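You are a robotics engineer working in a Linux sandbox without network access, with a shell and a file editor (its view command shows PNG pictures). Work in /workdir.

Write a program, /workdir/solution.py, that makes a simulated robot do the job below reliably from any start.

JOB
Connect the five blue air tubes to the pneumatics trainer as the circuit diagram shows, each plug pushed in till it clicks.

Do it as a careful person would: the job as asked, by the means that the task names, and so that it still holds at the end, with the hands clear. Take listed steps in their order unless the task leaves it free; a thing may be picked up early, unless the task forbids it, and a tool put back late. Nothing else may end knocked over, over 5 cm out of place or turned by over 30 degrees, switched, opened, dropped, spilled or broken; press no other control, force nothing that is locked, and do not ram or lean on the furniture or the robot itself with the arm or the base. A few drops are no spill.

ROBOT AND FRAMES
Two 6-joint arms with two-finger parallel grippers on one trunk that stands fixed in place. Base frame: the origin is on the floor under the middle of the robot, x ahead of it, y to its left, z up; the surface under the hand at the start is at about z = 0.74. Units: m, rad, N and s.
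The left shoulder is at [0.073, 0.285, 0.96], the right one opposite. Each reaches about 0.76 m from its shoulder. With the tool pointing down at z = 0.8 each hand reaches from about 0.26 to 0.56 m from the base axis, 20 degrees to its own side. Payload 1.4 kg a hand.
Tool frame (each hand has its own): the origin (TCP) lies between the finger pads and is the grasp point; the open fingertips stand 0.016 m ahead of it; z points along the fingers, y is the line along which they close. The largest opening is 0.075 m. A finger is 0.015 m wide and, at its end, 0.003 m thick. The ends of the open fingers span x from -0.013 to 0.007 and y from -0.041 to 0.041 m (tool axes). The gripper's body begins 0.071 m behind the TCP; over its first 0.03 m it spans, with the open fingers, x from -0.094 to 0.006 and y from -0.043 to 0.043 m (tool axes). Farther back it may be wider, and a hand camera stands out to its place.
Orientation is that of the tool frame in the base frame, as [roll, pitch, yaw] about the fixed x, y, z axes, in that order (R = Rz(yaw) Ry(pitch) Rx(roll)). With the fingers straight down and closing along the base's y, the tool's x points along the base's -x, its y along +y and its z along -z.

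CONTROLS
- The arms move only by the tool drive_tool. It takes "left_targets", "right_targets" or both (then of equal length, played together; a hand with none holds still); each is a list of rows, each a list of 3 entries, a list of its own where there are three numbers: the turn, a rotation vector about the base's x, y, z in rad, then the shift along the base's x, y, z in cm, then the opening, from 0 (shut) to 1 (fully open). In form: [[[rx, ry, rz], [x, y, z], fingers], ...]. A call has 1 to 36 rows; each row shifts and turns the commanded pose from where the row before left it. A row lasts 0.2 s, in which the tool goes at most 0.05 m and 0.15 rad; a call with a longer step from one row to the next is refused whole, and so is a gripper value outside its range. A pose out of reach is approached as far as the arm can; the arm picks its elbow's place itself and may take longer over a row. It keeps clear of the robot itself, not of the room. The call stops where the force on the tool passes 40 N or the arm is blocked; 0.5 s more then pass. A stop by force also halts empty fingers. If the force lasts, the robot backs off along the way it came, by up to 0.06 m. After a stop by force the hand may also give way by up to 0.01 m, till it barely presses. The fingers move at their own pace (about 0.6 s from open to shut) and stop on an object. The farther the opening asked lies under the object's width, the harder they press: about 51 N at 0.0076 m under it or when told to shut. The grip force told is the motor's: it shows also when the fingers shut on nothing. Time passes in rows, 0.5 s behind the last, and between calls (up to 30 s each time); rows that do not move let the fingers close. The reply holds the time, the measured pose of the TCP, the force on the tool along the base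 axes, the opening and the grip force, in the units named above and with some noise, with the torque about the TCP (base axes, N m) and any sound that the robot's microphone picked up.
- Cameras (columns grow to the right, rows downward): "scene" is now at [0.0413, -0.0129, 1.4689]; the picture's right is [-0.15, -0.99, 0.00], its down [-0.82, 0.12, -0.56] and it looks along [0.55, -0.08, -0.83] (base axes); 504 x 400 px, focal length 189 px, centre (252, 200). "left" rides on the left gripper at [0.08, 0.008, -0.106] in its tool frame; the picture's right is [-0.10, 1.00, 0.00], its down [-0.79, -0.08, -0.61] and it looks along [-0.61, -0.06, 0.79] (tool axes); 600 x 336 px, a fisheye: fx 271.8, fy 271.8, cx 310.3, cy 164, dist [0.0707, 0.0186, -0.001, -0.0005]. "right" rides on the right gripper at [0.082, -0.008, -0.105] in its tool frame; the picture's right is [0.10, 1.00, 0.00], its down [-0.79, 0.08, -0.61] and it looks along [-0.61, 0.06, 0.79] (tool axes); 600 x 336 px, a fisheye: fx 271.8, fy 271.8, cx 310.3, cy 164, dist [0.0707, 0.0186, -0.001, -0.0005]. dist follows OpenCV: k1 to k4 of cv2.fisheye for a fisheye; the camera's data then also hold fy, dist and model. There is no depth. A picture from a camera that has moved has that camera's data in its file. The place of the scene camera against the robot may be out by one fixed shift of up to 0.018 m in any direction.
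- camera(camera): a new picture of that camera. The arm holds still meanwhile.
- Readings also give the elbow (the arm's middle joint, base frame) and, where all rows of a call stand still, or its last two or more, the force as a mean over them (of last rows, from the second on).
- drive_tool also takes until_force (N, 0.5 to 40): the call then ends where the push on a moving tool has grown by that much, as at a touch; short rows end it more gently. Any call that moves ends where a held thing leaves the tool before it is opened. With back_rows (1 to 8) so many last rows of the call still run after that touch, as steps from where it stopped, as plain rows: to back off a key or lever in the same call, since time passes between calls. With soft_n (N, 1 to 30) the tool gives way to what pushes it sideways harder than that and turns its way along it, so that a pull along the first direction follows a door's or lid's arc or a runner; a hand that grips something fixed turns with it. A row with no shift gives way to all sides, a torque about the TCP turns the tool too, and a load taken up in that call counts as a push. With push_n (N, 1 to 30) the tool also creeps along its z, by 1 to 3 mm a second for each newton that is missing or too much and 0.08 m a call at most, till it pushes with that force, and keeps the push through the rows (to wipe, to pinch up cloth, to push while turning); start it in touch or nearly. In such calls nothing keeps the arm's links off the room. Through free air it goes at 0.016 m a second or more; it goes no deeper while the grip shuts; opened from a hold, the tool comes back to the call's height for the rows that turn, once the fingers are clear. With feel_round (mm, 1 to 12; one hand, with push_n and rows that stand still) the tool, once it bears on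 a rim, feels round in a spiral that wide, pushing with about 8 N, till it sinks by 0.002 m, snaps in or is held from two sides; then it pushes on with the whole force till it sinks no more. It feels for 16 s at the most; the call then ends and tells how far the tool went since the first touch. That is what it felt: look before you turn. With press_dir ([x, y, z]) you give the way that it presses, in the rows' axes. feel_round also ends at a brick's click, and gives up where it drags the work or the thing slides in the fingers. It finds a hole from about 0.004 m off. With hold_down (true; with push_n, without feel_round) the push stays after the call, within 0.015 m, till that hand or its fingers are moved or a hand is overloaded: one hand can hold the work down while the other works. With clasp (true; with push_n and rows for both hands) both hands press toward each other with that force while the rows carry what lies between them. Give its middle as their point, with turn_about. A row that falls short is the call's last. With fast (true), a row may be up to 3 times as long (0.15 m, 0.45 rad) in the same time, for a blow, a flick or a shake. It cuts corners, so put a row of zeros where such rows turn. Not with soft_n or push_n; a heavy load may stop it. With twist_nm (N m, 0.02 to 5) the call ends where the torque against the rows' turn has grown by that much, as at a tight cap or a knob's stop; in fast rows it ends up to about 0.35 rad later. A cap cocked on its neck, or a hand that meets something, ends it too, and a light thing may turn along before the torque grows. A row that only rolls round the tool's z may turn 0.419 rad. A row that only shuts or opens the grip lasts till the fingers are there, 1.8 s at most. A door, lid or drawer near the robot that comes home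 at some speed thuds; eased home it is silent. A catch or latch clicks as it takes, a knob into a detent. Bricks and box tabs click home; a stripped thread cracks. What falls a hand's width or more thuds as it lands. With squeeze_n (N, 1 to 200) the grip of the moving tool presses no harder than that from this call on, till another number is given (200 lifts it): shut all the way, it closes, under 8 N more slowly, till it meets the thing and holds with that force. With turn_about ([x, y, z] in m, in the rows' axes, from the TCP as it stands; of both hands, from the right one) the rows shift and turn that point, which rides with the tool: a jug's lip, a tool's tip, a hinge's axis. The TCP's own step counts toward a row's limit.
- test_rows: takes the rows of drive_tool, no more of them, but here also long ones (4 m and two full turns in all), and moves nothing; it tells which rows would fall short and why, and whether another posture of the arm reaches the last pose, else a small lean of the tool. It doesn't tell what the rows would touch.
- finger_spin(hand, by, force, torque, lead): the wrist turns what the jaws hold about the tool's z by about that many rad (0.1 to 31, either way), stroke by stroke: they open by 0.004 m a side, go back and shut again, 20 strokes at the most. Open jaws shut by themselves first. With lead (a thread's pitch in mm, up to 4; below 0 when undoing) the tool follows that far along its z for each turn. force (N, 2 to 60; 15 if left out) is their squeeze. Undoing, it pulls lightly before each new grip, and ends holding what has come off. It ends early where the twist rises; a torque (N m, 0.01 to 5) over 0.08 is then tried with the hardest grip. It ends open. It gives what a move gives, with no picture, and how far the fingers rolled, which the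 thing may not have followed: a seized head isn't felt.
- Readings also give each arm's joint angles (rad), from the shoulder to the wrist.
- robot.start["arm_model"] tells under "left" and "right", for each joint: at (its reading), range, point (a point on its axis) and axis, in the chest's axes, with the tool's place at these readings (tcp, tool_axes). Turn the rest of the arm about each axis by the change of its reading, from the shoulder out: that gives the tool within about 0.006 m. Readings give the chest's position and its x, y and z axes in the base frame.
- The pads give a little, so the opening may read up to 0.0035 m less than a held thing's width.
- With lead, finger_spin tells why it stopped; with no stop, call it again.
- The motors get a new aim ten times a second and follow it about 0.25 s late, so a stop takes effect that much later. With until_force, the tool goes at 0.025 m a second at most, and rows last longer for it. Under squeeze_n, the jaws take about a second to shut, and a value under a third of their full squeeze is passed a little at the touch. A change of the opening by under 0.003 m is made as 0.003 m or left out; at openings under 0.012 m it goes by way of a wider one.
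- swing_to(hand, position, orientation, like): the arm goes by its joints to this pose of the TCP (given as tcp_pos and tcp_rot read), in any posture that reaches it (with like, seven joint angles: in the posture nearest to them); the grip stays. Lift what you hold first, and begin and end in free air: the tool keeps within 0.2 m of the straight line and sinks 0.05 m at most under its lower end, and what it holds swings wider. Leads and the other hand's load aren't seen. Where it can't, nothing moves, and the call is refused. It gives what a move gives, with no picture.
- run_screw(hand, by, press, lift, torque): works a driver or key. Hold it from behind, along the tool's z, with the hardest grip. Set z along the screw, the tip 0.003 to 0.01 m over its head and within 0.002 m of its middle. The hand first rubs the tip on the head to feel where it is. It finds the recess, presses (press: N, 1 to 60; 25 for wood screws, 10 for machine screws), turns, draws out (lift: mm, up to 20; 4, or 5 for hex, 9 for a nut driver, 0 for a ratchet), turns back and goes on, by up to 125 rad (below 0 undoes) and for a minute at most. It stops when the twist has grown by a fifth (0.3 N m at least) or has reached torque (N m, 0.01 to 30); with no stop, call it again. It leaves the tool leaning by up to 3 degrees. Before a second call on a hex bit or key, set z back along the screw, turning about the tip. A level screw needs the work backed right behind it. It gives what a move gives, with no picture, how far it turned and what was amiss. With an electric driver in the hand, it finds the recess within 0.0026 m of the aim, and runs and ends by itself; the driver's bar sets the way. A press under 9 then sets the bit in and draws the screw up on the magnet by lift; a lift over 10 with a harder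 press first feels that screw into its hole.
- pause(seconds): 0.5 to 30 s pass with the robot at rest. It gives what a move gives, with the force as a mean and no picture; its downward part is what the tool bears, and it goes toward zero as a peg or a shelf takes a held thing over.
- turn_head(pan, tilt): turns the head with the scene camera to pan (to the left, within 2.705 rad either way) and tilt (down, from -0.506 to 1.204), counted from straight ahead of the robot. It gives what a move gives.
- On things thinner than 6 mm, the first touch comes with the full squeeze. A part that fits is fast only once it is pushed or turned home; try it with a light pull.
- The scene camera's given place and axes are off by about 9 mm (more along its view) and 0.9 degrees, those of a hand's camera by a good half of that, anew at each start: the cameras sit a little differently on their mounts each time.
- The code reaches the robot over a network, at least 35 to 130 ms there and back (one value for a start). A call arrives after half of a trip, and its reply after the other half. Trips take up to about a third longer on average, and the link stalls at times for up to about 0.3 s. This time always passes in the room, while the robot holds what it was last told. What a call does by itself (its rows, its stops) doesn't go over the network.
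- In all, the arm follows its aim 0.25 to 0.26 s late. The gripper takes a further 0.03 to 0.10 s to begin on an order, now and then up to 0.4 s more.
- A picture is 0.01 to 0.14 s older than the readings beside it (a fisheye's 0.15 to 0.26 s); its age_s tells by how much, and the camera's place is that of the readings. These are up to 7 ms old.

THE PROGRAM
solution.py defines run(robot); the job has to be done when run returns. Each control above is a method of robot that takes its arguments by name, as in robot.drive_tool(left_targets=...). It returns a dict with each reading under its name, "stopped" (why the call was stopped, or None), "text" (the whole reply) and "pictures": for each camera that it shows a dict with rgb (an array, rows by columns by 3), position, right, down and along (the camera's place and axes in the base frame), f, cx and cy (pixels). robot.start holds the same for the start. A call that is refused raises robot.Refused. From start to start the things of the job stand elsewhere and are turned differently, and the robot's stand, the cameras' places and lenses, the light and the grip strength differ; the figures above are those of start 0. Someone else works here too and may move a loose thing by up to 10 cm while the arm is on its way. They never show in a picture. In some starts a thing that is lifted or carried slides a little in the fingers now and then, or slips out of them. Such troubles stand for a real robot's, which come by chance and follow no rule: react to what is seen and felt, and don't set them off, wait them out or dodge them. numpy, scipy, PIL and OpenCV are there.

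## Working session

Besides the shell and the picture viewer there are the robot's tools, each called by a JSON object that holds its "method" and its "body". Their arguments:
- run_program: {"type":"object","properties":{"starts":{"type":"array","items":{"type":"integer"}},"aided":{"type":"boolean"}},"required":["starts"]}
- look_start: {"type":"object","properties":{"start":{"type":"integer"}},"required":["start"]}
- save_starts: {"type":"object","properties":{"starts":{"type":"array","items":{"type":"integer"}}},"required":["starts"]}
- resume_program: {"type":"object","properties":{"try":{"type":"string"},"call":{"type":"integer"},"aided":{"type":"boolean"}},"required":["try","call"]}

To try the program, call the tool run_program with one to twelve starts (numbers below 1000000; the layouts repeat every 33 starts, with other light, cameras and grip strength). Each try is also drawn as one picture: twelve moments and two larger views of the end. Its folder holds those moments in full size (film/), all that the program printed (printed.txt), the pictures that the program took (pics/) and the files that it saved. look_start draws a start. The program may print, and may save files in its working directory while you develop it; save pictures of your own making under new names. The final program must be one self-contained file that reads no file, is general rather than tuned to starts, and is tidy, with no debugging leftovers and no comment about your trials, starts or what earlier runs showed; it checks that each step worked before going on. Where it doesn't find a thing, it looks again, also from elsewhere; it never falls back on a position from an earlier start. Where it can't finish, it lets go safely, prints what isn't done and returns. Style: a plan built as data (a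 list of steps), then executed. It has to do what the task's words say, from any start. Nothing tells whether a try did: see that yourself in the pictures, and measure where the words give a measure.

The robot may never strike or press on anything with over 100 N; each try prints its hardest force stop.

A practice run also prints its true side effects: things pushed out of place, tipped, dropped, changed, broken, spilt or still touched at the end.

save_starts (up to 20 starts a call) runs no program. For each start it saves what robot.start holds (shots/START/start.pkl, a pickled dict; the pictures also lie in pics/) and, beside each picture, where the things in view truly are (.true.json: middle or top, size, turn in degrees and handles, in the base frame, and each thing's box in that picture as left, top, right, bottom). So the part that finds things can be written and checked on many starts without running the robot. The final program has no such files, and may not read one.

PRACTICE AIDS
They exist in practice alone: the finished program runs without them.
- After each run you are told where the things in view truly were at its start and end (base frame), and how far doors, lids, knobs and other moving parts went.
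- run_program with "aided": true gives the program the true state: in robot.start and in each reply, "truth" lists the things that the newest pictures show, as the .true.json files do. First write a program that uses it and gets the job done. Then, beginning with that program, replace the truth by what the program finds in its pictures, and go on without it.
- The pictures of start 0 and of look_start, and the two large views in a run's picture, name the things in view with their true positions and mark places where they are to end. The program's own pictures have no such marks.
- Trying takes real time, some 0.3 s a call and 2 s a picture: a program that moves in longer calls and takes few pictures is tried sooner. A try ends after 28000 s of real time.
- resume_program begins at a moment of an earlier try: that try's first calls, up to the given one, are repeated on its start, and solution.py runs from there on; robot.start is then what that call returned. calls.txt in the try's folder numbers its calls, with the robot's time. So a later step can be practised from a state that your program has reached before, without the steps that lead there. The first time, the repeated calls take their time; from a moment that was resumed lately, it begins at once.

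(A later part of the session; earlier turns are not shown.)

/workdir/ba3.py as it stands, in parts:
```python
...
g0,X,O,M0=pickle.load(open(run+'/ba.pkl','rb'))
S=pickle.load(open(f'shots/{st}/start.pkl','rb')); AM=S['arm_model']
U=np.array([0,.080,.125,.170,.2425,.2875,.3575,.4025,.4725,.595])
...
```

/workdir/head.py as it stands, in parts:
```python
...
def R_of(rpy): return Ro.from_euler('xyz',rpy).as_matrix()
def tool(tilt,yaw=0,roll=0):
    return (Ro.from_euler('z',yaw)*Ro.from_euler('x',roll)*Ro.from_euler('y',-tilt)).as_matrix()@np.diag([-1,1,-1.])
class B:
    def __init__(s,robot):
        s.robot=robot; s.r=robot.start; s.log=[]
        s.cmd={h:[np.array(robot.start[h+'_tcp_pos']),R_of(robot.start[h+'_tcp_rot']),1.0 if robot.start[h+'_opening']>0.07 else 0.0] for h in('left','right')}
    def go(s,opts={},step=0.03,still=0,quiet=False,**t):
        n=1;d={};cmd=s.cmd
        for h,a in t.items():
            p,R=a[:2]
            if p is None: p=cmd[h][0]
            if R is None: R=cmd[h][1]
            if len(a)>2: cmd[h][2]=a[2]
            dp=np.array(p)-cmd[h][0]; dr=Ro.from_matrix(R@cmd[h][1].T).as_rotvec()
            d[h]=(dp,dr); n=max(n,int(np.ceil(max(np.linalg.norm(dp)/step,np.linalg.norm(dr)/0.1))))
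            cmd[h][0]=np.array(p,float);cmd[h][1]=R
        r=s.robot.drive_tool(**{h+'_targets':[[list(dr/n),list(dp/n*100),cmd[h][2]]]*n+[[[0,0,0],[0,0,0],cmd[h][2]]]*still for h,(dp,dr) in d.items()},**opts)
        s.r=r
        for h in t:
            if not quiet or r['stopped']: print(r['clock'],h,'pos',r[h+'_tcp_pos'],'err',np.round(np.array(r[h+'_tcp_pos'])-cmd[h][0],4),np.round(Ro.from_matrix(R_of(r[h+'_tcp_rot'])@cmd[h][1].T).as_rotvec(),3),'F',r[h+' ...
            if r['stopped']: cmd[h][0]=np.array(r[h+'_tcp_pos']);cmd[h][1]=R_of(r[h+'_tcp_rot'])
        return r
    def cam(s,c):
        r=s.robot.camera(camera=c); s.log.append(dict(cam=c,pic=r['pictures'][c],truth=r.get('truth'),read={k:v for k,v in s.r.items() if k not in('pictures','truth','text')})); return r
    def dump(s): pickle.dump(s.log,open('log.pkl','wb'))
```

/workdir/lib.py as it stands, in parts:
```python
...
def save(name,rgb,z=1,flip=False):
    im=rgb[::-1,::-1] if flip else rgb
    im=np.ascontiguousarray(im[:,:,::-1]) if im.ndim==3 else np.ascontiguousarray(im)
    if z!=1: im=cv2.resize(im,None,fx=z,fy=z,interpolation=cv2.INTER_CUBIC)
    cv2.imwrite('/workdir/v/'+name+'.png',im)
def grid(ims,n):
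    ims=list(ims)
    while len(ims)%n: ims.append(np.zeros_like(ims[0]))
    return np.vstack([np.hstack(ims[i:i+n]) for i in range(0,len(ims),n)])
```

View /workdir/v/a.png

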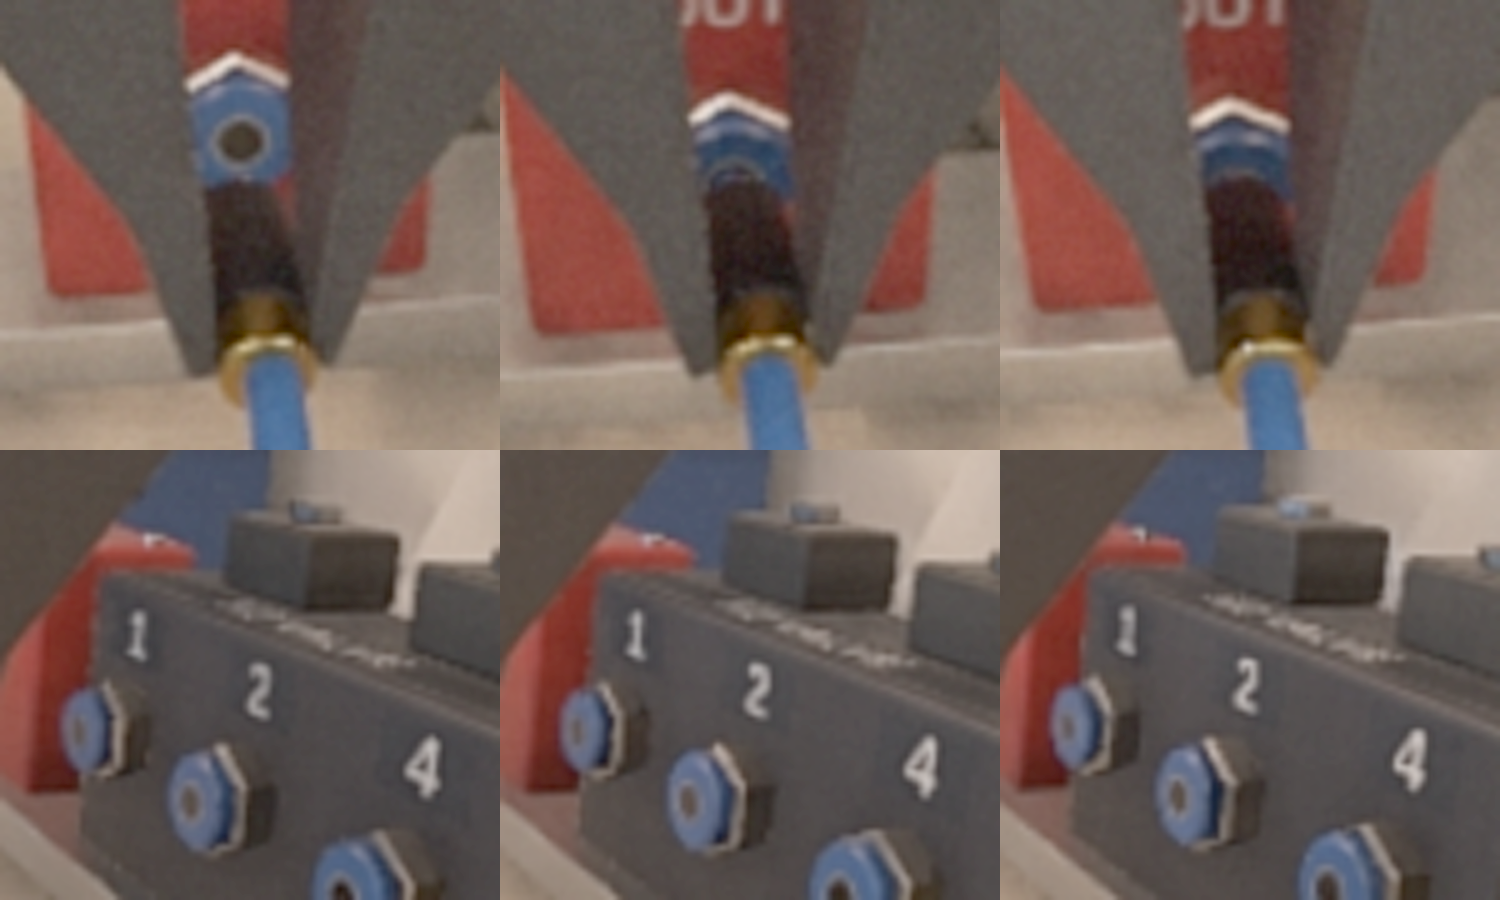

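```bash
cd /workdir; head -13 runs/009_start1/calls.txt; cat >> head.py <<'E'
def rod(v):
    t=np.linalg.norm(v)
    if t<1e-12: return np.eye(3)
    k=v/t; K=np.array([[0,-k[2],k[1]],[k[2],0,-k[0]],[-k[1],k[0],0]])
    return np.eye(3)+np.sin(t)*K+(1-np.cos(t))*K@K
def rv(R): return Ro.from_matrix(R).as_rotvec()
JN=[0,1,3,4,5,6]
class Kin:
    def __init__(s,m):
        s.at=np.array(m['at'])[JN]; s.P=np.array(m['point'])[JN]+[0,0,0.96]; a=np.array(m['axis'])[JN]; s.A=a/np.linalg.norm(a,axis=1)[:,None]
        s.tcp=np.array(m['tcp'])+[0,0,0.96]; u,_,v=np.linalg.svd(np.array(m['tool_axes']).T); s.R=u@v
    def fk(s,q):
        R=np.eye(3);t=np.zeros(3);P=[];A=[]
        for j in range(6):
            a=R@s.A[j];p=R@s.P[j]+t;P.append(p);A.append(a);Q=rod(a*(q[j]-s.at[j]));R=Q@R;t=Q@(t-p)+p
        return R@s.tcp+t,R@s.R,np.array(P),np.array(A)
    def jac(s,q,off=np.zeros(3)):
        p,R,P,A=s.fk(q); return np.vstack([np.cross(A,p+off-P).T,A.T])
    def ik(s,p,R,q):
        q=np.array(q,float)
        for _ in range(8):
            a,b,_,_=s.fk(q); q=q+np.linalg.solve(s.jac(q),np.r_[p-a,rv(R@b.T)])
        return q
E
python3 - <<'E'
s=open('/workdir/head.py').read()
s=s.replace("        s.r=r\n        for h in t:\n","        s.r=r\n        for h in t:\n            s.moves.append((h,cmd[h][0].copy(),cmd[h][1].copy(),{k:v for k,v in r.items() if k not in('pictures','truth')}))\n")
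s=s.replace("s.log=[]","s.log=[]; s.moves=[]").replace("def dump(s): ","def dump(s): pickle.dump(s.moves,open('moves.pkl','wb')); ")
open('/workdir/head.py','w').write(s)
import pickle
am=pickle.load(open('/workdir/shots/1/start.pkl','rb'))['arm_model']
open('/workdir/am1.py','w').write('AM='+repr(am)+'\n')
E
cat > body.py <<'E'
def plugs(r): return [t for t in r['truth'] if t['name']=='tube plug']
def near(r,p): return min(plugs(r),key=lambda t:np.linalg.norm(np.array(t['centre'])-p))
def run(robot):
    b=B(robot); th=0.33; dyaw=-np.radians(2.6); kin=Kin(AM['left'])
    b.cmd['left']=[np.array([0.448,0.305,0.793]),tool(th,dyaw),0.0]
    pos=lambda: np.array(b.r['left_tcp_pos'])
    q0=np.array(b.r['left_joint angles'])[JN]
    print(kin.fk(q0)[:2],pos(),R_of(b.r['left_tcp_rot']))
    try:
        b.go(left=([0.452,0.3058,0.7932],None),step=0.002)
        b.go(left=([0.459,0.3058,0.7932],None),step=0.002)
        K=np.array([80,80,80,20,10,10.])
        qd=kin.ik(np.array([0.458,0.3055,0.7935]),tool(th,dyaw),q0); J=kin.jac(qd,np.array([0.033,0,-0.008]))
        for F in [2,4,6,8,10,12,14,16,18,20,22,24,26]:
            p,R,_,_=kin.fk(qd+J.T@np.r_[F,0,0,0,0,0]/K)
            r=b.go(left=(p,R),still=2,step=0.01); print('   ',F,r['left_tcp_rot'],r['left_moment'])
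            if pos()[0]>0.465 or r['stopped']: break
        r=b.cam('left'); print(near(r,pos())); b.cam('right')
        b.go(left=(pos(),tool(th,dyaw)),still=1)
        b.go(left=(None,None,0.35),still=2)
        b.go(left=(b.cmd['left'][0]+[-0.02,0,0.08],None),still=2)
        r=b.cam('left'); print(near(r,[0.48,0.305,0.785])); b.cam('right');b.cam('scene')
    finally: b.dump()
E
cat head.py am1.py body.py > solution.py
```

```text
1 2.4 s drive_tool
2 5.5 s drive_tool
3 5.6 s camera
4 7.4 s drive_tool
5 8.3 s drive_tool
6 9.9 s drive_tool
7 11.5 s drive_tool
8 12.5 s drive_tool
9 14.2 s drive_tool
10 14.3 s camera
11 14.4 s camera
12 15.1 s drive_tool
13 15.9 s drive_tool
```

{"method": "resume_program", "body": {"try": "009_start1", "call": 9, "aided": true}}

```text
start 1: the program ran to its end; ended at 34 s after 19 calls; force stops 0; side effects: none; picture: runs/010_start1/film.png
truly, at the start (base frame, m): blue air tube middle [0.287, 0.289, 0.744]; tube plug middle [0.39, 0.338, 0.746], turned -87.0 degrees; tube plug middle [0.395, 0.254, 0.746], turned -87.0 degrees; blue air tube middle [0.278, 0.154, 0.744]; tube plug middle [0.377, 0.211, 0.746], turned -82.0 degrees; tube plug middle [0.389, 0.128, 0.746], turned -82.0 degrees; blue air tube middle [0.293, -0.016, 0.744]; tube plug middle [0.401, 0.023, 0.746], turned -92.0 degrees; tube plug middle [0.398, -0.061, 0.746], turned -92.0 degrees; blue air tube middle [0.245, -0.122, 0.743]; tube plug middle [0.358, -0.101, 0.746], turned -101.0 degrees; tube plug middle [0.342, -0.184, 0.746], turned -101.0 degrees; blue air tube middle [0.337, -0.275, 0.744]; tube plug middle [0.447, -0.244, 0.746], turned -96.0 degrees; tube plug middle [0.439, -0.327, 0.746], turned -96.0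 degrees; circuit diagram middle [0.653, 0.039, 0.873], turned -88.0 degrees
truly, at the end (base frame, m): blue air tube middle [0.35, 0.278, 0.744]; tube plug middle [0.463, 0.304, 0.746], turned -99.0 degrees; tube plug middle [0.445, 0.211, 0.746], turned -102.0 degrees; blue air tube middle [0.278, 0.154, 0.744]; tube plug middle [0.377, 0.211, 0.746], turned -82.0 degrees; tube plug middle [0.389, 0.128, 0.746], turned -82.0 degrees; blue air tube middle [0.293, -0.016, 0.744]; tube plug middle [0.401, 0.023, 0.746], turned -92.0 degrees; tube plug middle [0.398, -0.061, 0.746], turned -92.0 degrees; blue air tube middle [0.245, -0.122, 0.743]; tube plug middle [0.358, -0.101, 0.746], turned -101.0 degrees; tube plug middle [0.342, -0.184, 0.746], turned -101.0 degrees; blue air tube middle [0.337, -0.275, 0.744]; tube plug middle [0.447, -0.244, 0.746], turned -96.0 degrees; circuit diagram middle [0.653, 0.039, 0.873], turned -88.0 degrees
-0.004] F [-1.3, -0.2, -0.1] op 0.0102 60.5 None []
    2 [-3.138, 0.332, 3.093] [-0.01, 0.0, -0.03]
19.5 left pos [0.4589, 0.305, 0.7942] err [-0.0202 -0.0006 -0.01  ] [-0.004  0.079 -0.003] F [-0.9, 0.7, -2.5] op 0.0102 59.8 None []
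    4 [-3.138, 0.33, 3.093] [0.01, 0.09, 0.0]
20.9 left pos [0.4593, 0.3046, 0.7942] err [-0.0302 -0.001  -0.0159] [-0.004  0.118  0.001] F [-4.6, 1.2, -1.8] op 0.0102 60.0 None []
    6 [-3.138, 0.33, 3.096] [-0.02, 0.09, 0.0]
22.3 left pos [0.4599, 0.305, 0.7947] err [-0.0398 -0.0007 -0.0217] [-0.005  0.155  0.001] F [-1.5, 0.3, -3.9] op 0.0102 60.0 None []
    8 [-3.138, 0.332, 3.096] [-0.02, 0.16, -0.03]
23.6 left pos [0.4604, 0.3047, 0.7949] err [-0.0493 -0.001  -0.0282] [-0.003  0.193  0.001] F [-4.4, 0.6, -4.1] op 0.0102 60.5 None []
    10 [-3.14, 0.334, 3.094] [-0.02, 0.17, -0.03]
25.0 left pos [0.4608, 0.3048, 0.7947] err [-0.0588 -0.0009 -0.0355] [-0.003  0.232  0.002] F [-5.7, 0.3, -4.1] op 0.0102 59.9 None []
    12 [-3.14, 0.334, 3.094] [0.03, 0.28, -0.01]
26.4 left pos [0.4612, 0.3049, 0.7952] err [-0.0681 -0.0008 -0.0425] [-0.002  0.27   0.002] F [-6.9, -0.1, -5.8] op 0.0102 60.0 None []
    14 [3.141, 0.335, 3.093] [0.03, 0.24, -0.04]
27.8 left pos [0.4628, 0.3042, 0.7955] err [-0.076  -0.0015 -0.05  ] [-0.003  0.307  0.003] F [-8.0, 0.2, -7.0] op 0.0102 59.9 None []
    16 [3.142, 0.337, 3.093] [0.0, 0.35, 0.01]
29.6 left pos [0.4509, 0.3048, 0.793] err [-0.0972 -0.0009 -0.0606] [-0.004  0.398  0.002] F [-0.1, -0.5, 0.0] op 0.0102 60.2 stopped in row 4 (left hand): the arm was blocked; the commanded pose is now the measured one ['stops so far: 1', 'stopped in row 4 (left hand): the arm was blocked; the commanded pose is now the measured one']
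    18 [-3.138, 0.286, 3.093] [-0.03, 0.07, -0.04]
{'name': 'tube plug', 'centre': [0.465, 0.305, 0.784], 'size': [0.012, 0.012, 0.042], 'yaw': -90.0, 'tilt': 87, 'foot_top_z': [0.777, 0.791]}
30.8 left pos [0.4575, 0.3049, 0.793] err [0.0066 0.0001 0.    ] [ 0.    -0.022 -0.003] F [-0.3, 0.3, 0.5] op 0.0102 60.3 None ['stops so far: 1']
32.1 left pos [0.4586, 0.3054, 0.7932] err [0.0077 0.0006 0.0002] [ 0.    -0.026 -0.003] F [1.3, -0.1, 0.4] op 0.0264 0.0 None ['stops so far: 1']
33.7 left pos [0.4397, 0.3052, 0.8728] err [ 0.0088  0.0004 -0.0002] [ 0.001 -0.045 -0.002] F [-0.4, -0.2, -0.5] op 0.0264 0.1 None ['stops so far: 1']
{'name': 'tube plug', 'centre': [0.463, 0.304, 0.746], 'size': [0.012, 0.012, 0.042], 'yaw': -99.0, 'tilt': 90, 'foot_top_z': [0.74, 0.752]}
```

```bash
cd /workdir; cat > t2.py <<'E'
exec(open('head.py').read()); exec(open('am1.py').read())
np.set_printoptions(suppress=True,linewidth=170,precision=3)
M=pickle.load(open('runs/010_start1/moves.pkl','rb')); kin=Kin(AM['left'])
for h,p,R,r in M[:10]:
    q=np.array(r['left_joint angles'])[JN]; q=kin.ik(np.array(r['left_tcp_pos']),R_of(r['left_tcp_rot']),q); qc=kin.ik(p,R,q); J=kin.jac(q)
    tau=-J.T@np.r_[r['left_ft_force'],r['left_moment']]
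    print(qc-q,tau,np.linalg.solve(J.T,(qc-q)*[80,80,80,10,10,10]))
print(q,kin.fk(q)[2]-kin.fk(q)[0]); print(M[9][3]['text'][-400:])
E
python3 t2.py
```

```text
[ 0.002  0.004 -0.005  0.002  0.004  0.002] [-0.089 -0.324 -0.707 -0.393  0.032  0.05 ] [ 2.959 -0.426 -0.249  0.106  0.729  0.03 ]
[ 0.001  0.004 -0.008  0.003  0.006  0.001] [ 0.147 -0.284 -0.628 -0.369 -0.035  0.024] [ 4.446 -0.111  0.019  0.069  1.108  0.013]
[ 0.001 -0.004 -0.01  -0.024  0.005  0.003] [-0.103 -0.255 -0.534 -0.319  0.049  0.013] [ 2.636 -0.298  0.819  0.084  0.43   0.049]
[ 0.001 -0.01  -0.014 -0.055  0.004  0.002] [ 0.284 -1.185 -1.037 -0.395 -0.132  0.031] [ 2.269 -0.199  1.257  0.066  0.048  0.044]
[-0.    -0.016 -0.022 -0.08   0.002 -0.002] [ 0.5   -1.533 -2.31  -1.262 -0.193  0.035] [ 3.673  0.142  2.111  0.006  0.162 -0.007]
[ 0.001 -0.019 -0.031 -0.105  0.002 -0.001] [ 0.097 -1.889 -1.682 -0.664 -0.032  0.029] [ 5.882 -0.085  2.769  0.044  0.473  0.001]
[-0.001 -0.023 -0.041 -0.128 -0.    -0.001] [ 0.231 -2.455 -2.87  -1.383 -0.086  0.036] [ 8.487  0.251  3.617 -0.035  0.902 -0.012]
[-0.    -0.029 -0.049 -0.153 -0.001 -0.002] [ 0.138 -2.782 -3.487 -1.807 -0.095  0.016] [ 9.849  0.196  4.585 -0.026  1.015 -0.013]
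[-0.001 -0.033 -0.058 -0.179 -0.003 -0.002] [-0.046 -3.588 -4.328 -2.122 -0.02   0.024] [12.022  0.344  5.205 -0.076  1.307 -0.021]
[-0.002 -0.041 -0.062 -0.205 -0.003 -0.003] [ 0.124 -4.345 -5.156 -2.545 -0.061 -0.024] [11.321  0.598  5.98  -0.11   0.908 -0.037]
[-0.012  0.559  1.874  0.372  1.55  -0.058] [[-0.403 -0.004  0.124]
 [-0.383 -0.004  0.164]
 [-0.243 -0.002  0.388]
 [-0.038  0.     0.241]
 [ 0.024  0.001  0.185]
 [-0.002  0.     0.138]]
0.55, -0.44, 0.26]
right_moment: [-0.02, 0.02, -0.04]
right_opening: 0.0
right_grip_force: 45.9
right_joint angles: [0.815, 0.785, 0.0, 1.44, 0.25, 1.326, -0.297]
right_elbow: [0.202, -0.15, 1.147]
left joints allow a turn about the tool's z of: [1.92, -2.094]
chest position: [0.0, 0.0002, 0.9601]
chest axes: [[1.0, 0.0, 0.0], [0.0, 1.0, -0.0001], [0.0, 0.0001, 1.0]]
head pan, tilt: [0.033, 1.117]
```

```bash
cd /workdir
python3 - <<'E'
s=open('/workdir/body.py').read()
a=s.index("        K=np.array"); e=s.index("        r=b.cam('left'); print(near(r,pos()))")
s=s[:a]+"""        r=b.go(left=(None,None),still=10,opts=dict(push_n=25,press_dir=[1,0,0])); print(r['left_tcp_rot'])
        r=b.cam('left'); print(near(r,pos()))
        r=b.go(left=(None,None),still=10,opts=dict(push_n=25,press_dir=[1,0,0],feel_round=3)); print(r['left_tcp_rot'])
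        b.cmd['left'][0]=pos()
"""+s[e:]
s=s.replace("    print(kin.fk(q0)[:2],pos(),R_of(b.r['left_tcp_rot']))\n","")
open('/workdir/body.py','w').write(s)
E
cat head.py am1.py body.py > solution.py
```

```text
(no output)
```

{"method": "resume_program", "body": {"try": "009_start1", "call": 9, "aided": true}}

```text
start 1: the program ran to its end; ended at 41 s after 13 calls; force stops 0; side effects: none; picture: runs/011_start1/film.png
truly, at the start (base frame, m): blue air tube middle [0.287, 0.289, 0.744]; tube plug middle [0.39, 0.338, 0.746], turned -87.0 degrees; tube plug middle [0.395, 0.254, 0.746], turned -87.0 degrees; blue air tube middle [0.278, 0.154, 0.744]; tube plug middle [0.377, 0.211, 0.746], turned -82.0 degrees; tube plug middle [0.389, 0.128, 0.746], turned -82.0 degrees; blue air tube middle [0.293, -0.016, 0.744]; tube plug middle [0.401, 0.023, 0.746], turned -92.0 degrees; tube plug middle [0.398, -0.061, 0.746], turned -92.0 degrees; blue air tube middle [0.245, -0.122, 0.743]; tube plug middle [0.358, -0.101, 0.746], turned -101.0 degrees; tube plug middle [0.342, -0.184, 0.746], turned -101.0 degrees; blue air tube middle [0.337, -0.275, 0.744]; tube plug middle [0.447, -0.244, 0.746], turned -96.0 degrees; tube plug middle [0.439, -0.327, 0.746], turned -96.0 degrees; circuit diagram middle [0.653, 0.039, 0.873], turned -88.0 degrees
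truly, at the end (base frame, m): blue air tube middle [0.353, 0.275, 0.744]; tube plug middle [0.463, 0.3, 0.746], turned -100.0 degrees; tube plug middle [0.45, 0.21, 0.746], turned -103.0 degrees; blue air tube middle [0.278, 0.154, 0.744]; tube plug middle [0.377, 0.211, 0.746], turned -82.0 degrees; tube plug middle [0.389, 0.128, 0.746], turned -82.0 degrees; blue air tube middle [0.293, -0.016, 0.744]; tube plug middle [0.401, 0.023, 0.746], turned -92.0 degrees; tube plug middle [0.398, -0.061, 0.746], turned -92.0 degrees; blue air tube middle [0.245, -0.122, 0.743]; tube plug middle [0.358, -0.101, 0.746], turned -101.0 degrees; tube plug middle [0.342, -0.184, 0.746], turned -101.0 degrees; blue air tube middle [0.337, -0.275, 0.744]; circuit diagram middle [0.653, 0.039, 0.873], turned -88.0 degrees
15.4 left pos [0.4514, 0.3059, 0.7937] err [-0.0006  0.0001  0.0005] [-0.003 -0.002 -0.001] F [-1.8, -0.1, -0.2] op 0.0102 60.0 None []
16.8 left pos [0.4574, 0.3051, 0.7931] err [-0.0016 -0.0007 -0.0001] [-0.005  0.    -0.002] F [-1.6, 0.4, -0.1] op 0.0102 59.6 None []
19.6 left pos [0.4646, 0.3049, 0.8013] err [ 0.0056 -0.0009  0.0081] [-0.009  0.223 -0.001] F [-12.7, 0.0, 10.7] op 0.0102 60.5 None []
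[-3.122, 0.108, 3.099]
{'name': 'tube plug', 'centre': [0.472, 0.305, 0.789], 'size': [0.012, 0.012, 0.042], 'yaw': -90.0, 'tilt': 77, 'foot_top_z': [0.779, 0.8]}
36.2 left pos [0.4678, 0.3029, 0.8114] err [ 0.0088 -0.0029  0.0182] [0.027 0.325 0.02 ] F [-12.2, 1.8, 5.5] op 0.0102 60.2 None ['the left tool went since the first touch: [0.0025, -0.0012, 0.0088]']
[3.126, 0.004, 3.114]
{'name': 'tube plug', 'centre': [0.472, 0.304, 0.796], 'size': [0.012, 0.012, 0.042], 'yaw': -90.0, 'tilt': 61, 'foot_top_z': [0.78, 0.811]}
37.3 left pos [0.4678, 0.3028, 0.8115] err [ 0.     -0.0001  0.0001] [0.027 0.326 0.021] F [-11.4, 1.2, 4.0] op 0.0102 60.1 None []
38.7 left pos [0.4803, 0.3016, 0.8119] err [ 0.0125 -0.0013  0.0005] [0.032 0.277 0.025] F [-9.6, 1.2, 4.5] op 0.0264 0.4 None []
40.3 left pos [0.5285, 0.2974, 0.9019] err [ 0.0807 -0.0055  0.0105] [0.022 0.005 0.009] F [0.5, -0.4, -0.4] op 0.0264 0.1 None []
{'name': 'tube plug', 'centre': [0.463, 0.3, 0.746], 'size': [0.012, 0.012, 0.042], 'yaw': -100.0, 'tilt': 90, 'foot_top_z': [0.74, 0.752]}
```

```bash
cd /workdir; cat >> head.py <<'E'
def play(b,h,poses,**opts):
    rows=[];c=b.cmd[h]
    for p,R in poses:
        rows.append([list(rv(R@c[1].T)),list((p-c[0])*100),c[2]]); c[0]=p.copy();c[1]=R
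    r=b.robot.drive_tool(**{h+'_targets':rows},**opts); b.r=r
    b.moves.append((h,c[0].copy(),c[1].copy(),{k:v for k,v in r.items() if k not in('pictures','truth')}))
    print(r['clock'],'pos',r[h+'_tcp_pos'],r[h+'_tcp_rot'],'err',np.round(np.array(r[h+'_tcp_pos'])-c[0],4),'F',r[h+'_ft_force'],[l for l in r['text'].split('\n') if not l.startswith(('left','right','clock','chest','head','stops'))])
    if r['stopped']: c[0]=np.array(r[h+'_tcp_pos']);c[1]=R_of(r[h+'_tcp_rot'])
    return r
E
python3 - <<'E'
s=open('/workdir/body.py').read()
a=s.index("        r=b.go(left=(None,None),still=10,opts=dict(push_n=25,press_dir=[1,0,0]))"); e=s.index("        r=b.cam('left'); print(near(r,pos())); b.cam('right')")
s=s[:a]+"""        K=np.array([80,80,80,11,10,10.])
        qd=kin.ik(np.array([0.461,0.3055,0.7935]),tool(th,dyaw),q0); J=kin.jac(qd,np.array([0.033,0,-0.008]))
        P=lambda F: kin.fk(qd+J.T@np.r_[F,0,0,0,0,0]/K)[:2]
        for Fs in [[2],[4],[7],[9],[11],[12],[13],[14],[15],[16],[17],[18],[19],[20]]:
            r=play(b,'left',[P(F) for F in Fs])
            if pos()[0]>0.467 or r['stopped']: break
"""+s[e:]
open('/workdir/body.py','w').write(s)
E
cat head.py am1.py body.py > solution.py
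```

```text
(no output)
```

{"method": "resume_program", "body": {"try": "009_start1", "call": 9, "aided": true}}

```text
start 1: the program ran to its end; ended at 26 s after 16 calls; force stops 0; side effects: none; picture: runs/012_start1/film.png
truly, at the start (base frame, m): blue air tube middle [0.287, 0.289, 0.744]; tube plug middle [0.39, 0.338, 0.746], turned -87.0 degrees; tube plug middle [0.395, 0.254, 0.746], turned -87.0 degrees; blue air tube middle [0.278, 0.154, 0.744]; tube plug middle [0.377, 0.211, 0.746], turned -82.0 degrees; tube plug middle [0.389, 0.128, 0.746], turned -82.0 degrees; blue air tube middle [0.293, -0.016, 0.744]; tube plug middle [0.401, 0.023, 0.746], turned -92.0 degrees; tube plug middle [0.398, -0.061, 0.746], turned -92.0 degrees; blue air tube middle [0.245, -0.122, 0.743]; tube plug middle [0.358, -0.101, 0.746], turned -101.0 degrees; tube plug middle [0.342, -0.184, 0.746], turned -101.0 degrees; blue air tube middle [0.337, -0.275, 0.744]; tube plug middle [0.447, -0.244, 0.746], turned -96.0 degrees; tube plug middle [0.439, -0.327, 0.746], turned -96.0 degrees; circuit diagram middle [0.653, 0.039, 0.873], turned -88.0 degrees
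truly, at the end (base frame, m): blue air tube middle [0.351, 0.279, 0.744]; tube plug middle [0.464, 0.306, 0.746], turned -99.0 degrees; tube plug middle [0.445, 0.21, 0.746], turned -103.0 degrees; blue air tube middle [0.278, 0.154, 0.744]; tube plug middle [0.377, 0.211, 0.746], turned -82.0 degrees; tube plug middle [0.389, 0.128, 0.746], turned -82.0 degrees; blue air tube middle [0.293, -0.016, 0.744]; tube plug middle [0.401, 0.023, 0.746], turned -92.0 degrees; tube plug middle [0.398, -0.061, 0.746], turned -92.0 degrees; blue air tube middle [0.245, -0.122, 0.743]; tube plug middle [0.358, -0.101, 0.746], turned -101.0 degrees; tube plug middle [0.342, -0.184, 0.746], turned -101.0 degrees; blue air tube middle [0.337, -0.275, 0.744]; circuit diagram middle [0.653, 0.039, 0.873], turned -88.0 degrees
15.4 left pos [0.4514, 0.3059, 0.7937] err [-0.0006  0.0001  0.0005] [-0.003 -0.002 -0.001] F [-1.8, -0.1, -0.2] op 0.0102 60.0 None []
16.8 left pos [0.4574, 0.3051, 0.7931] err [-0.0016 -0.0007 -0.0001] [-0.005  0.    -0.002] F [-1.6, 0.4, -0.1] op 0.0102 59.6 None []
17.6 pos [0.4598, 0.3063, 0.7943] [-3.134, 0.325, 3.098] err [-0.0167  0.0007 -0.0053] F [-3.2, -0.5, -3.3] []
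18.3 pos [0.4603, 0.3053, 0.7944] [-3.14, 0.328, 3.093] err [-0.0314 -0.0004 -0.0122] F [-2.9, 0.5, -0.9] []
19.1 pos [0.4622, 0.305, 0.7944] [-3.138, 0.335, 3.093] err [-0.0519 -0.0009 -0.0244] F [-5.8, -0.4, -0.8] []
19.9 pos [0.4634, 0.3053, 0.7947] [-3.141, 0.34, 3.094] err [-0.0651 -0.0007 -0.0332] F [-6.4, -0.4, -2.7] []
20.6 pos [0.4642, 0.3055, 0.7945] [-3.14, 0.344, 3.096] err [-0.0784 -0.0006 -0.0434] F [-11.6, 0.2, -2.1] []
21.9 pos [0.4582, 0.3053, 0.794] [-3.14, 0.316, 3.094] err [-0.0913 -0.0008 -0.0492] F [-0.7, -0.3, 2.6] ['stopped in row 1 (left hand): the arm was blocked; the commanded pose is now the measured one']
{'name': 'tube plug', 'centre': [0.47, 0.305, 0.785], 'size': [0.012, 0.012, 0.042], 'yaw': -90.0, 'tilt': 89, 'foot_top_z': [0.779, 0.792]}
23.0 left pos [0.4583, 0.3054, 0.7936] err [ 0.0001  0.0001 -0.0004] [-0.002 -0.002 -0.003] F [0.0, 0.7, 1.9] op 0.0102 60.0 None ['stops so far: 1']
24.4 left pos [0.4603, 0.3052, 0.7937] err [ 0.0021 -0.0001 -0.0003] [-0.001 -0.01  -0.002] F [-0.4, 0.0, -0.1] op 0.0264 0.1 None ['stops so far: 1']
26.0 left pos [0.4431, 0.304, 0.87] err [ 0.0049 -0.0013 -0.004 ] [-0.001 -0.022 -0.003] F [0.4, 0.3, -1.8] op 0.0264 0.1 None ['stops so far: 1']
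{'name': 'tube plug', 'centre': [0.464, 0.306, 0.746], 'size': [0.012, 0.012, 0.042], 'yaw': -99.0, 'tilt': 90, 'foot_top_z': [0.74, 0.752]}
```

```bash
cd /workdir; python3 - <<'E'
s=open('/workdir/body.py').read()
s=s.replace("for Fs in [[2],[4],[7],[9],[11],[12],[13],[14],[15],[16],[17],[18],[19],[20]]:","for Fs in [[2,5],[8,10],[14,14,14,10],[14,18,18,18,14,10],[14,18,22,22,22,18,14,10]]:")
s=s.replace("            if pos()[0]>0.467 or","            t=near(b.cam('left'),pos()); print(t['centre'],t['tilt'])\n            if pos()[0]>0.467 or")
open('/workdir/body.py','w').write(s)
E
cat head.py am1.py body.py > solution.py
```

```text
(no output)
```

{"method": "resume_program", "body": {"try": "009_start1", "call": 9, "aided": true}}

```text
start 1: the program ran to its end; ended at 29 s after 20 calls; force stops 0; side effects: none; picture: runs/013_start1/film.png
truly, at the start (base frame, m): blue air tube middle [0.287, 0.289, 0.744]; tube plug middle [0.39, 0.338, 0.746], turned -87.0 degrees; tube plug middle [0.395, 0.254, 0.746], turned -87.0 degrees; blue air tube middle [0.278, 0.154, 0.744]; tube plug middle [0.377, 0.211, 0.746], turned -82.0 degrees; tube plug middle [0.389, 0.128, 0.746], turned -82.0 degrees; blue air tube middle [0.293, -0.016, 0.744]; tube plug middle [0.401, 0.023, 0.746], turned -92.0 degrees; tube plug middle [0.398, -0.061, 0.746], turned -92.0 degrees; blue air tube middle [0.245, -0.122, 0.743]; tube plug middle [0.358, -0.101, 0.746], turned -101.0 degrees; tube plug middle [0.342, -0.184, 0.746], turned -101.0 degrees; blue air tube middle [0.337, -0.275, 0.744]; tube plug middle [0.447, -0.244, 0.746], turned -96.0 degrees; tube plug middle [0.439, -0.327, 0.746], turned -96.0 degrees; circuit diagram middle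 [0.653, 0.039, 0.873], turned -88.0 degrees
truly, at the end (base frame, m): blue air tube middle [0.361, 0.276, 0.758]; tube plug middle [0.479, 0.305, 0.785], turned -90.0 degrees; tube plug middle [0.449, 0.204, 0.746], turned -105.0 degrees; blue air tube middle [0.278, 0.154, 0.744]; tube plug middle [0.377, 0.211, 0.746], turned -82.0 degrees; tube plug middle [0.389, 0.128, 0.746], turned -82.0 degrees; blue air tube middle [0.293, -0.016, 0.744]; tube plug middle [0.401, 0.023, 0.746], turned -92.0 degrees; tube plug middle [0.398, -0.061, 0.746], turned -92.0 degrees; blue air tube middle [0.245, -0.122, 0.743]; tube plug middle [0.358, -0.101, 0.746], turned -101.0 degrees; tube plug middle [0.342, -0.184, 0.746], turned -101.0 degrees; blue air tube middle [0.337, -0.275, 0.744]; circuit diagram middle [0.653, 0.039, 0.873], turned -88.0 degrees
15.4 left pos [0.4514, 0.3059, 0.7937] err [-0.0006  0.0001  0.0005] [-0.003 -0.002 -0.001] F [-1.8, -0.1, -0.2] op 0.0102 60.0 None []
16.8 left pos [0.4574, 0.3051, 0.7931] err [-0.0016 -0.0007 -0.0001] [-0.005  0.    -0.002] F [-1.6, 0.4, -0.1] op 0.0102 59.6 None []
17.8 pos [0.4617, 0.3046, 0.7936] [-3.136, 0.339, 3.094] err [-0.0376 -0.0012 -0.0169] F [-10.2, -0.3, 3.3] []
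[0.472, 0.305, 0.785] 90
18.8 pos [0.4631, 0.3047, 0.7943] [-3.14, 0.342, 3.093] err [-0.0725 -0.0013 -0.0385] F [-14.2, 0.7, -2.9] []
[0.472, 0.305, 0.785] 90
20.5 pos [0.4639, 0.3045, 0.7942] [3.14, 0.342, 3.093] err [-0.0717 -0.0015 -0.0386] F [-13.1, 0.2, -3.4] []
[0.473, 0.305, 0.785] 90
22.3 pos [0.465, 0.3045, 0.7948] [3.138, 0.342, 3.093] err [-0.0706 -0.0015 -0.038 ] F [-4.1, 0.0, -4.5] []
[0.474, 0.305, 0.785] 90
24.6 pos [0.4692, 0.3047, 0.7935] [-3.14, 0.358, 3.093] err [-0.0664 -0.0013 -0.0393] F [-12.2, 0.2, -1.2] ['heard: snap']
[0.479, 0.305, 0.785] 90
{'name': 'tube plug', 'centre': [0.479, 0.305, 0.785], 'size': [0.012, 0.012, 0.042], 'yaw': -90.0, 'tilt': 90, 'foot_top_z': [0.779, 0.791]}
26.2 left pos [0.4669, 0.3048, 0.7938] err [-0.0023  0.0001  0.0003] [ 0.002  0.009 -0.003] F [-2.9, 0.2, 0.5] op 0.0102 59.9 None []
27.6 left pos [0.468, 0.3045, 0.7942] err [-0.0012 -0.0002  0.0007] [ 0.004  0.003 -0.002] F [-0.4, -0.3, 0.0] op 0.0264 0.0 None []
29.2 left pos [0.453, 0.304, 0.8724] err [ 0.0038 -0.0007 -0.0011] [ 0.002  0.005 -0.001] F [0.7, -0.3, -0.7] op 0.0264 0.1 None []
{'name': 'tube plug', 'centre': [0.479, 0.305, 0.785], 'size': [0.012, 0.012, 0.042], 'yaw': -90.0, 'tilt': 89, 'foot_top_z': [0.779, 0.792]}
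```

```bash
cd /workdir
cp body.py body_push.py
cat > body.py <<'E'
def run(robot):
    b=B(robot)
    b.go(left=([0.42,0.25,0.82],tool(0.4)),right=([0.42,-0.1,0.82],tool(0.4)),quiet=True)
    out=[]
    kin={h:Kin(robot.start['arm_model'][h]) for h in ('left','right')}
    q0={h:kin[h].ik(b.cmd[h][0],b.cmd[h][1],np.array(b.r[h+'_joint angles'])[JN]) for h in kin}
    seq=list(np.arange(0,0.0301,0.003))+list(np.arange(0.027,-0.0301,-0.003))+list(np.arange(-0.027,0.0301,0.003))+[0.03,0.03,0,0,0,-0.03,-0.03,-0.03]
    for d in seq:
        dq=d*np.array([1,0.7,0.7,1.5,1.5,1.5])
        r=b.go(quiet=True,**{h:kin[h].fk(q0[h]+dq)[:2] for h in kin})
        out.append([dq]+[kin[h].ik(np.array(r[h+'_tcp_pos']),R_of(r[h+'_tcp_rot']),q0[h])-q0[h] for h in kin])
    pickle.dump(out,open('dead.pkl','wb'))
E
cat head.py body.py > solution.py
```

```text
(no output)
```

{"method": "run_program", "body": {"starts": [1,28,7], "aided": true}}

```text
start 1: the program ran to its end; ended at 50 s after 60 calls; force stops 0; side effects: none; picture: runs/014_start1/film.png
truly, at the start (base frame, m): blue air tube middle [0.287, 0.289, 0.744]; tube plug middle [0.39, 0.338, 0.746], turned -87.0 degrees; tube plug middle [0.395, 0.254, 0.746], turned -87.0 degrees; blue air tube middle [0.278, 0.154, 0.744]; tube plug middle [0.377, 0.211, 0.746], turned -82.0 degrees; tube plug middle [0.389, 0.128, 0.746], turned -82.0 degrees; blue air tube middle [0.293, -0.016, 0.744]; tube plug middle [0.401, 0.023, 0.746], turned -92.0 degrees; tube plug middle [0.398, -0.061, 0.746], turned -92.0 degrees; blue air tube middle [0.245, -0.122, 0.743]; tube plug middle [0.358, -0.101, 0.746], turned -101.0 degrees; tube plug middle [0.342, -0.184, 0.746], turned -101.0 degrees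; blue air tube middle [0.337, -0.275, 0.744]; tube plug middle [0.447, -0.244, 0.746], turned -96.0 degrees; tube plug middle [0.439, -0.327, 0.746], turned -96.0 degrees; circuit diagram middle [0.653, 0.039, 0.873], turned -88.0 degrees
truly, at the end (base frame, m): blue air tube middle [0.287, 0.289, 0.744]; tube plug middle [0.39, 0.338, 0.746], turned -87.0 degrees; tube plug middle [0.395, 0.254, 0.746], turned -87.0 degrees; blue air tube middle [0.278, 0.154, 0.744]; tube plug middle [0.377, 0.211, 0.746], turned -82.0 degrees; tube plug middle [0.389, 0.128, 0.746], turned -82.0 degrees; blue air tube middle [0.293, -0.016, 0.744]; tube plug middle [0.401, 0.023, 0.746], turned -92.0 degrees; tube plug middle [0.398, -0.061, 0.746], turned -92.0 degrees; blue air tube middle [0.245, -0.122, 0.743]; tube plug middle [0.358, -0.101, 0.746], turned -101.0 degrees; tube plug middle [0.342, -0.184, 0.746], turned -101.0 degrees; blue air tube middle [0.337, -0.275, 0.744]; tube plug middle [0.447, -0.244, 0.746], turned -96.0 degrees; tube plug middle [0.439, -0.327, 0.746], turned -96.0 degrees; circuit diagram middle [0.653, 0.039, 0.873], turned -88.0 degrees

start 28: the program ran to its end; ended at 49 s after 60 calls; force stops 0; side effects: none; picture: runs/014_start28/film.png
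truly, at the start (base frame, m): blue air tube middle [0.365, 0.293, 0.744]; tube plug middle [0.462, 0.353, 0.746], turned -80.0 degrees; tube plug middle [0.477, 0.271, 0.746], turned -80.0 degrees; blue air tube middle [0.359, 0.164, 0.744]; tube plug middle [0.47, 0.187, 0.746], turned -98.0 degrees; tube plug middle [0.46, 0.122, 0.746], turned -90.0 degrees; blue air tube middle [0.399, 0.053, 0.744]; tube plug middle [0.514, 0.045, 0.746], turned -115.0 degrees; tube plug middle [0.475, -0.03, 0.746], turned -115.0 degrees; blue air tube middle [0.366, -0.074, 0.744]; tube plug middle [0.479, -0.086, 0.746], turned -118.0 degrees; tube plug middle [0.44, -0.161, 0.746], turned -118.0 degrees; blue air tube middle [0.41, -0.269, 0.744]; tube plug middle [0.524, -0.26, 0.746], turned -107.0 degrees; tube plug middle [0.499, -0.34, 0.746], turned -107.0 degrees; circuit diagram middle [0.705, 0.045, 0.873], turned -89.0 degrees
truly, at the end (base frame, m): blue air tube middle [0.365, 0.293, 0.744]; tube plug middle [0.462, 0.353, 0.746], turned -80.0 degrees; tube plug middle [0.477, 0.271, 0.746], turned -80.0 degrees; blue air tube middle [0.359, 0.164, 0.744]; tube plug middle [0.47, 0.187, 0.746], turned -98.0 degrees; tube plug middle [0.46, 0.122, 0.746], turned -90.0 degrees; blue air tube middle [0.399, 0.053, 0.744]; tube plug middle [0.514, 0.045, 0.746], turned -115.0 degrees; tube plug middle [0.475, -0.03, 0.746], turned -115.0 degrees; blue air tube middle [0.366, -0.074, 0.744]; tube plug middle [0.479, -0.086, 0.746], turned -118.0 degrees; tube plug middle [0.44, -0.161, 0.746], turned -118.0 degrees; blue air tube middle [0.41, -0.269, 0.744]; tube plug middle [0.524, -0.26, 0.746], turned -107.0 degrees; tube plug middle [0.499, -0.34, 0.746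], turned -107.0 degrees; circuit diagram middle [0.705, 0.045, 0.873], turned -89.0 degrees

start 7: the program ran to its end; ended at 50 s after 60 calls; force stops 0; side effects: none; picture: runs/014_start7/film.png
truly, at the start (base frame, m): blue air tube middle [0.286, 0.172, 0.744]; tube plug middle [0.393, 0.205, 0.748], turned -95.0 degrees; tube plug middle [0.39, 0.122, 0.746], turned -96.0 degrees; blue air tube middle [0.416, 0.224, 0.744]; tube plug middle [0.528, 0.2, 0.746], turned -124.0 degrees; tube plug middle [0.481, 0.131, 0.746], turned -122.0 degrees; blue air tube middle [0.344, -0.029, 0.744]; tube plug middle [0.458, -0.024, 0.746], turned -109.0 degrees; tube plug middle [0.431, -0.104, 0.746], turned -109.0 degrees; blue air tube middle [0.3, -0.164, 0.744]; tube plug middle [0.413, -0.154, 0.746], turned -107.0 degrees; tube plug middle [0.389, -0.235, 0.746], turned -107.0 degrees; blue air tube middle [0.412, -0.401, 0.744]; tube plug middle [0.513, -0.348, 0.746], turned -84.0 degrees; tube plug middle [0.522, -0.431, 0.746], turned -84.0 degrees
truly, at the end (base frame, m): blue air tube middle [0.286, 0.172, 0.744]; tube plug middle [0.393, 0.205, 0.748], turned -95.0 degrees; tube plug middle [0.39, 0.122, 0.746], turned -96.0 degrees; blue air tube middle [0.416, 0.224, 0.744]; tube plug middle [0.528, 0.2, 0.746], turned -124.0 degrees; tube plug middle [0.481, 0.131, 0.746], turned -122.0 degrees; blue air tube middle [0.344, -0.029, 0.744]; tube plug middle [0.458, -0.024, 0.746], turned -109.0 degrees; tube plug middle [0.431, -0.104, 0.746], turned -109.0 degrees; blue air tube middle [0.3, -0.164, 0.744]; tube plug middle [0.413, -0.154, 0.746], turned -107.0 degrees; tube plug middle [0.389, -0.235, 0.746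], turned -107.0 degrees; blue air tube middle [0.412, -0.401, 0.744]; tube plug middle [0.513, -0.348, 0.746], turned -84.0 degrees; tube plug middle [0.522, -0.431, 0.746], turned -84.0 degrees; circuit diagram middle [0.715, -0.021, 0.873], turned -87.0 degrees
```

```bash
cd /workdir; python3 -c "import matplotlib; print(matplotlib.__version__)"; cat > t3.py <<'E'
from lib import *
rows=[]
for f in sorted(glob.glob('runs/014_*/dead.pkl')):
    A=np.array(pickle.load(open(f,'rb'))); ims=[]
    for j in range(6):
        im=np.full((200,250,3),255,np.uint8); cv2.line(im,(0,100),(250,100),(200,200,200))
        for k in (-10,-5,5,10): cv2.line(im,(0,100+k*6),(250,100+k*6),(230,230,230))
        for h,c in((1,(255,0,0)),(2,(0,0,255))):
            pts=np.c_[5+np.arange(len(A))*4,100-6000*(A[:,0,j]-A[:,h,j])].astype(np.int32); cv2.polylines(im,[pts],False,c,1,cv2.LINE_AA)
        cv2.rectangle(im,(0,0),(249,199),(0,0,0)); ims.append(im)
    rows+=ims
save('a',grid(rows,6))
E
python3 t3.py
```

```text
Traceback (most recent call last):
  File "<string>", line 1, in <module>
    import matplotlib; print(matplotlib.__version__)
    ^^^^^^^^^^^^^^^^^
ModuleNotFoundError: No module named 'matplotlib'
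```

View /workdir/v/a.png

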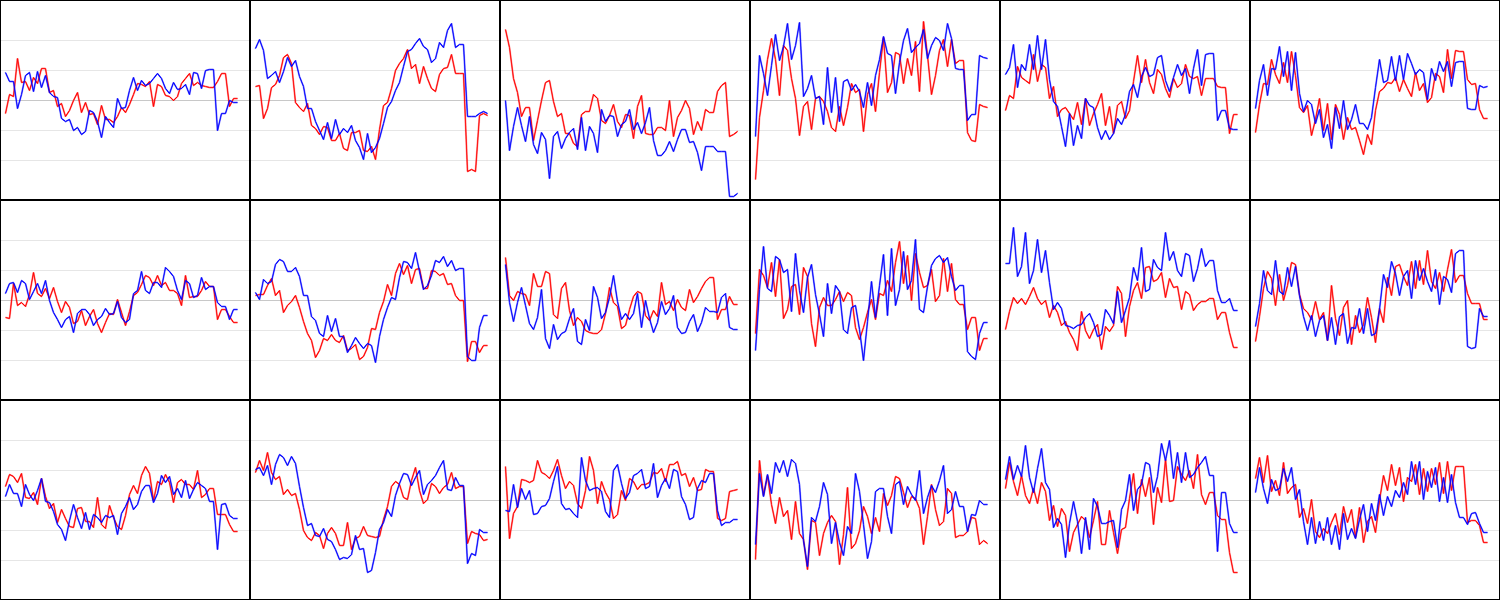

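```bash
cd /workdir
cat > body.py <<'E'
def plugs(r): return [t for t in r['truth'] if t['name']=='tube plug']
def near(r,p): return min(plugs(r),key=lambda t:np.linalg.norm(np.array(t['centre'])-p))
def run(robot):
    b=B(robot); th=0.33; dyaw=-np.radians(2.6); kin=Kin(AM['left']); R0=tool(th,dyaw)
    b.cmd['left']=[np.array([0.448,0.305,0.793]),R0,0.0]
    off=R0.T@np.array([0.033,0,-0.008])
    pos=lambda: np.array(b.r['left_tcp_pos'])
    tip=lambda: pos()+R_of(b.r['left_tcp_rot'])@off
    q0=np.array(b.r['left_joint angles'])[JN]; K=np.array([80,80,80,11,10,10.])
    hole=np.array([0.4577,0.3048,0.7936])+R0@off
    bias=np.zeros(3)
    try:
      for dy,dz in OFFS:
        tg=hole+[0,dy/1e3,dz/1e3]
        for k in range(10):
            c=tg-R0@off+bias
            b.go(left=(c+[-0.012,0,0],R0),step=0.01,quiet=True)
            b.go(left=(c+[0.005,0,0],R0),step=0.003,quiet=True)
            e=tg-tip(); print('  ',np.round(e*1e3,1),end='')
            if abs(e[1:]).max()<0.0005: break
            bias[1:]+=0.5*e[1:]
        print('\noffset',np.round((tip()-hole)*1e3,1))
        qd=kin.ik(pos(),R_of(b.r['left_tcp_rot']),q0); J=kin.jac(qd,R0@off)
        P=lambda F: kin.fk(qd+J.T@np.r_[F,0,0,0,0,0]/K)[:2]
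        r=play(b,'left',[P(F) for F in [2,5]]); print('at 5N',np.round((tip()-hole)*1e3,1))
        r=play(b,'left',[P(F) for F in [9,13,17,21,24,24,24,20,16,12,8,4]]); print('after',np.round((tip()-hole)*1e3,1))
        if 'snap' in r['text']: break
      t=near(b.cam('left'),pos()); print(t['centre'],t['tilt'])
    finally: b.dump()
E
(cat head.py am1.py; echo "OFFS=[(0,4),(0,3),(0,2.2),(0,1.5),(0,0.8),(0,0)]"; cat body.py) > solution.py
```

```text
(no output)
```

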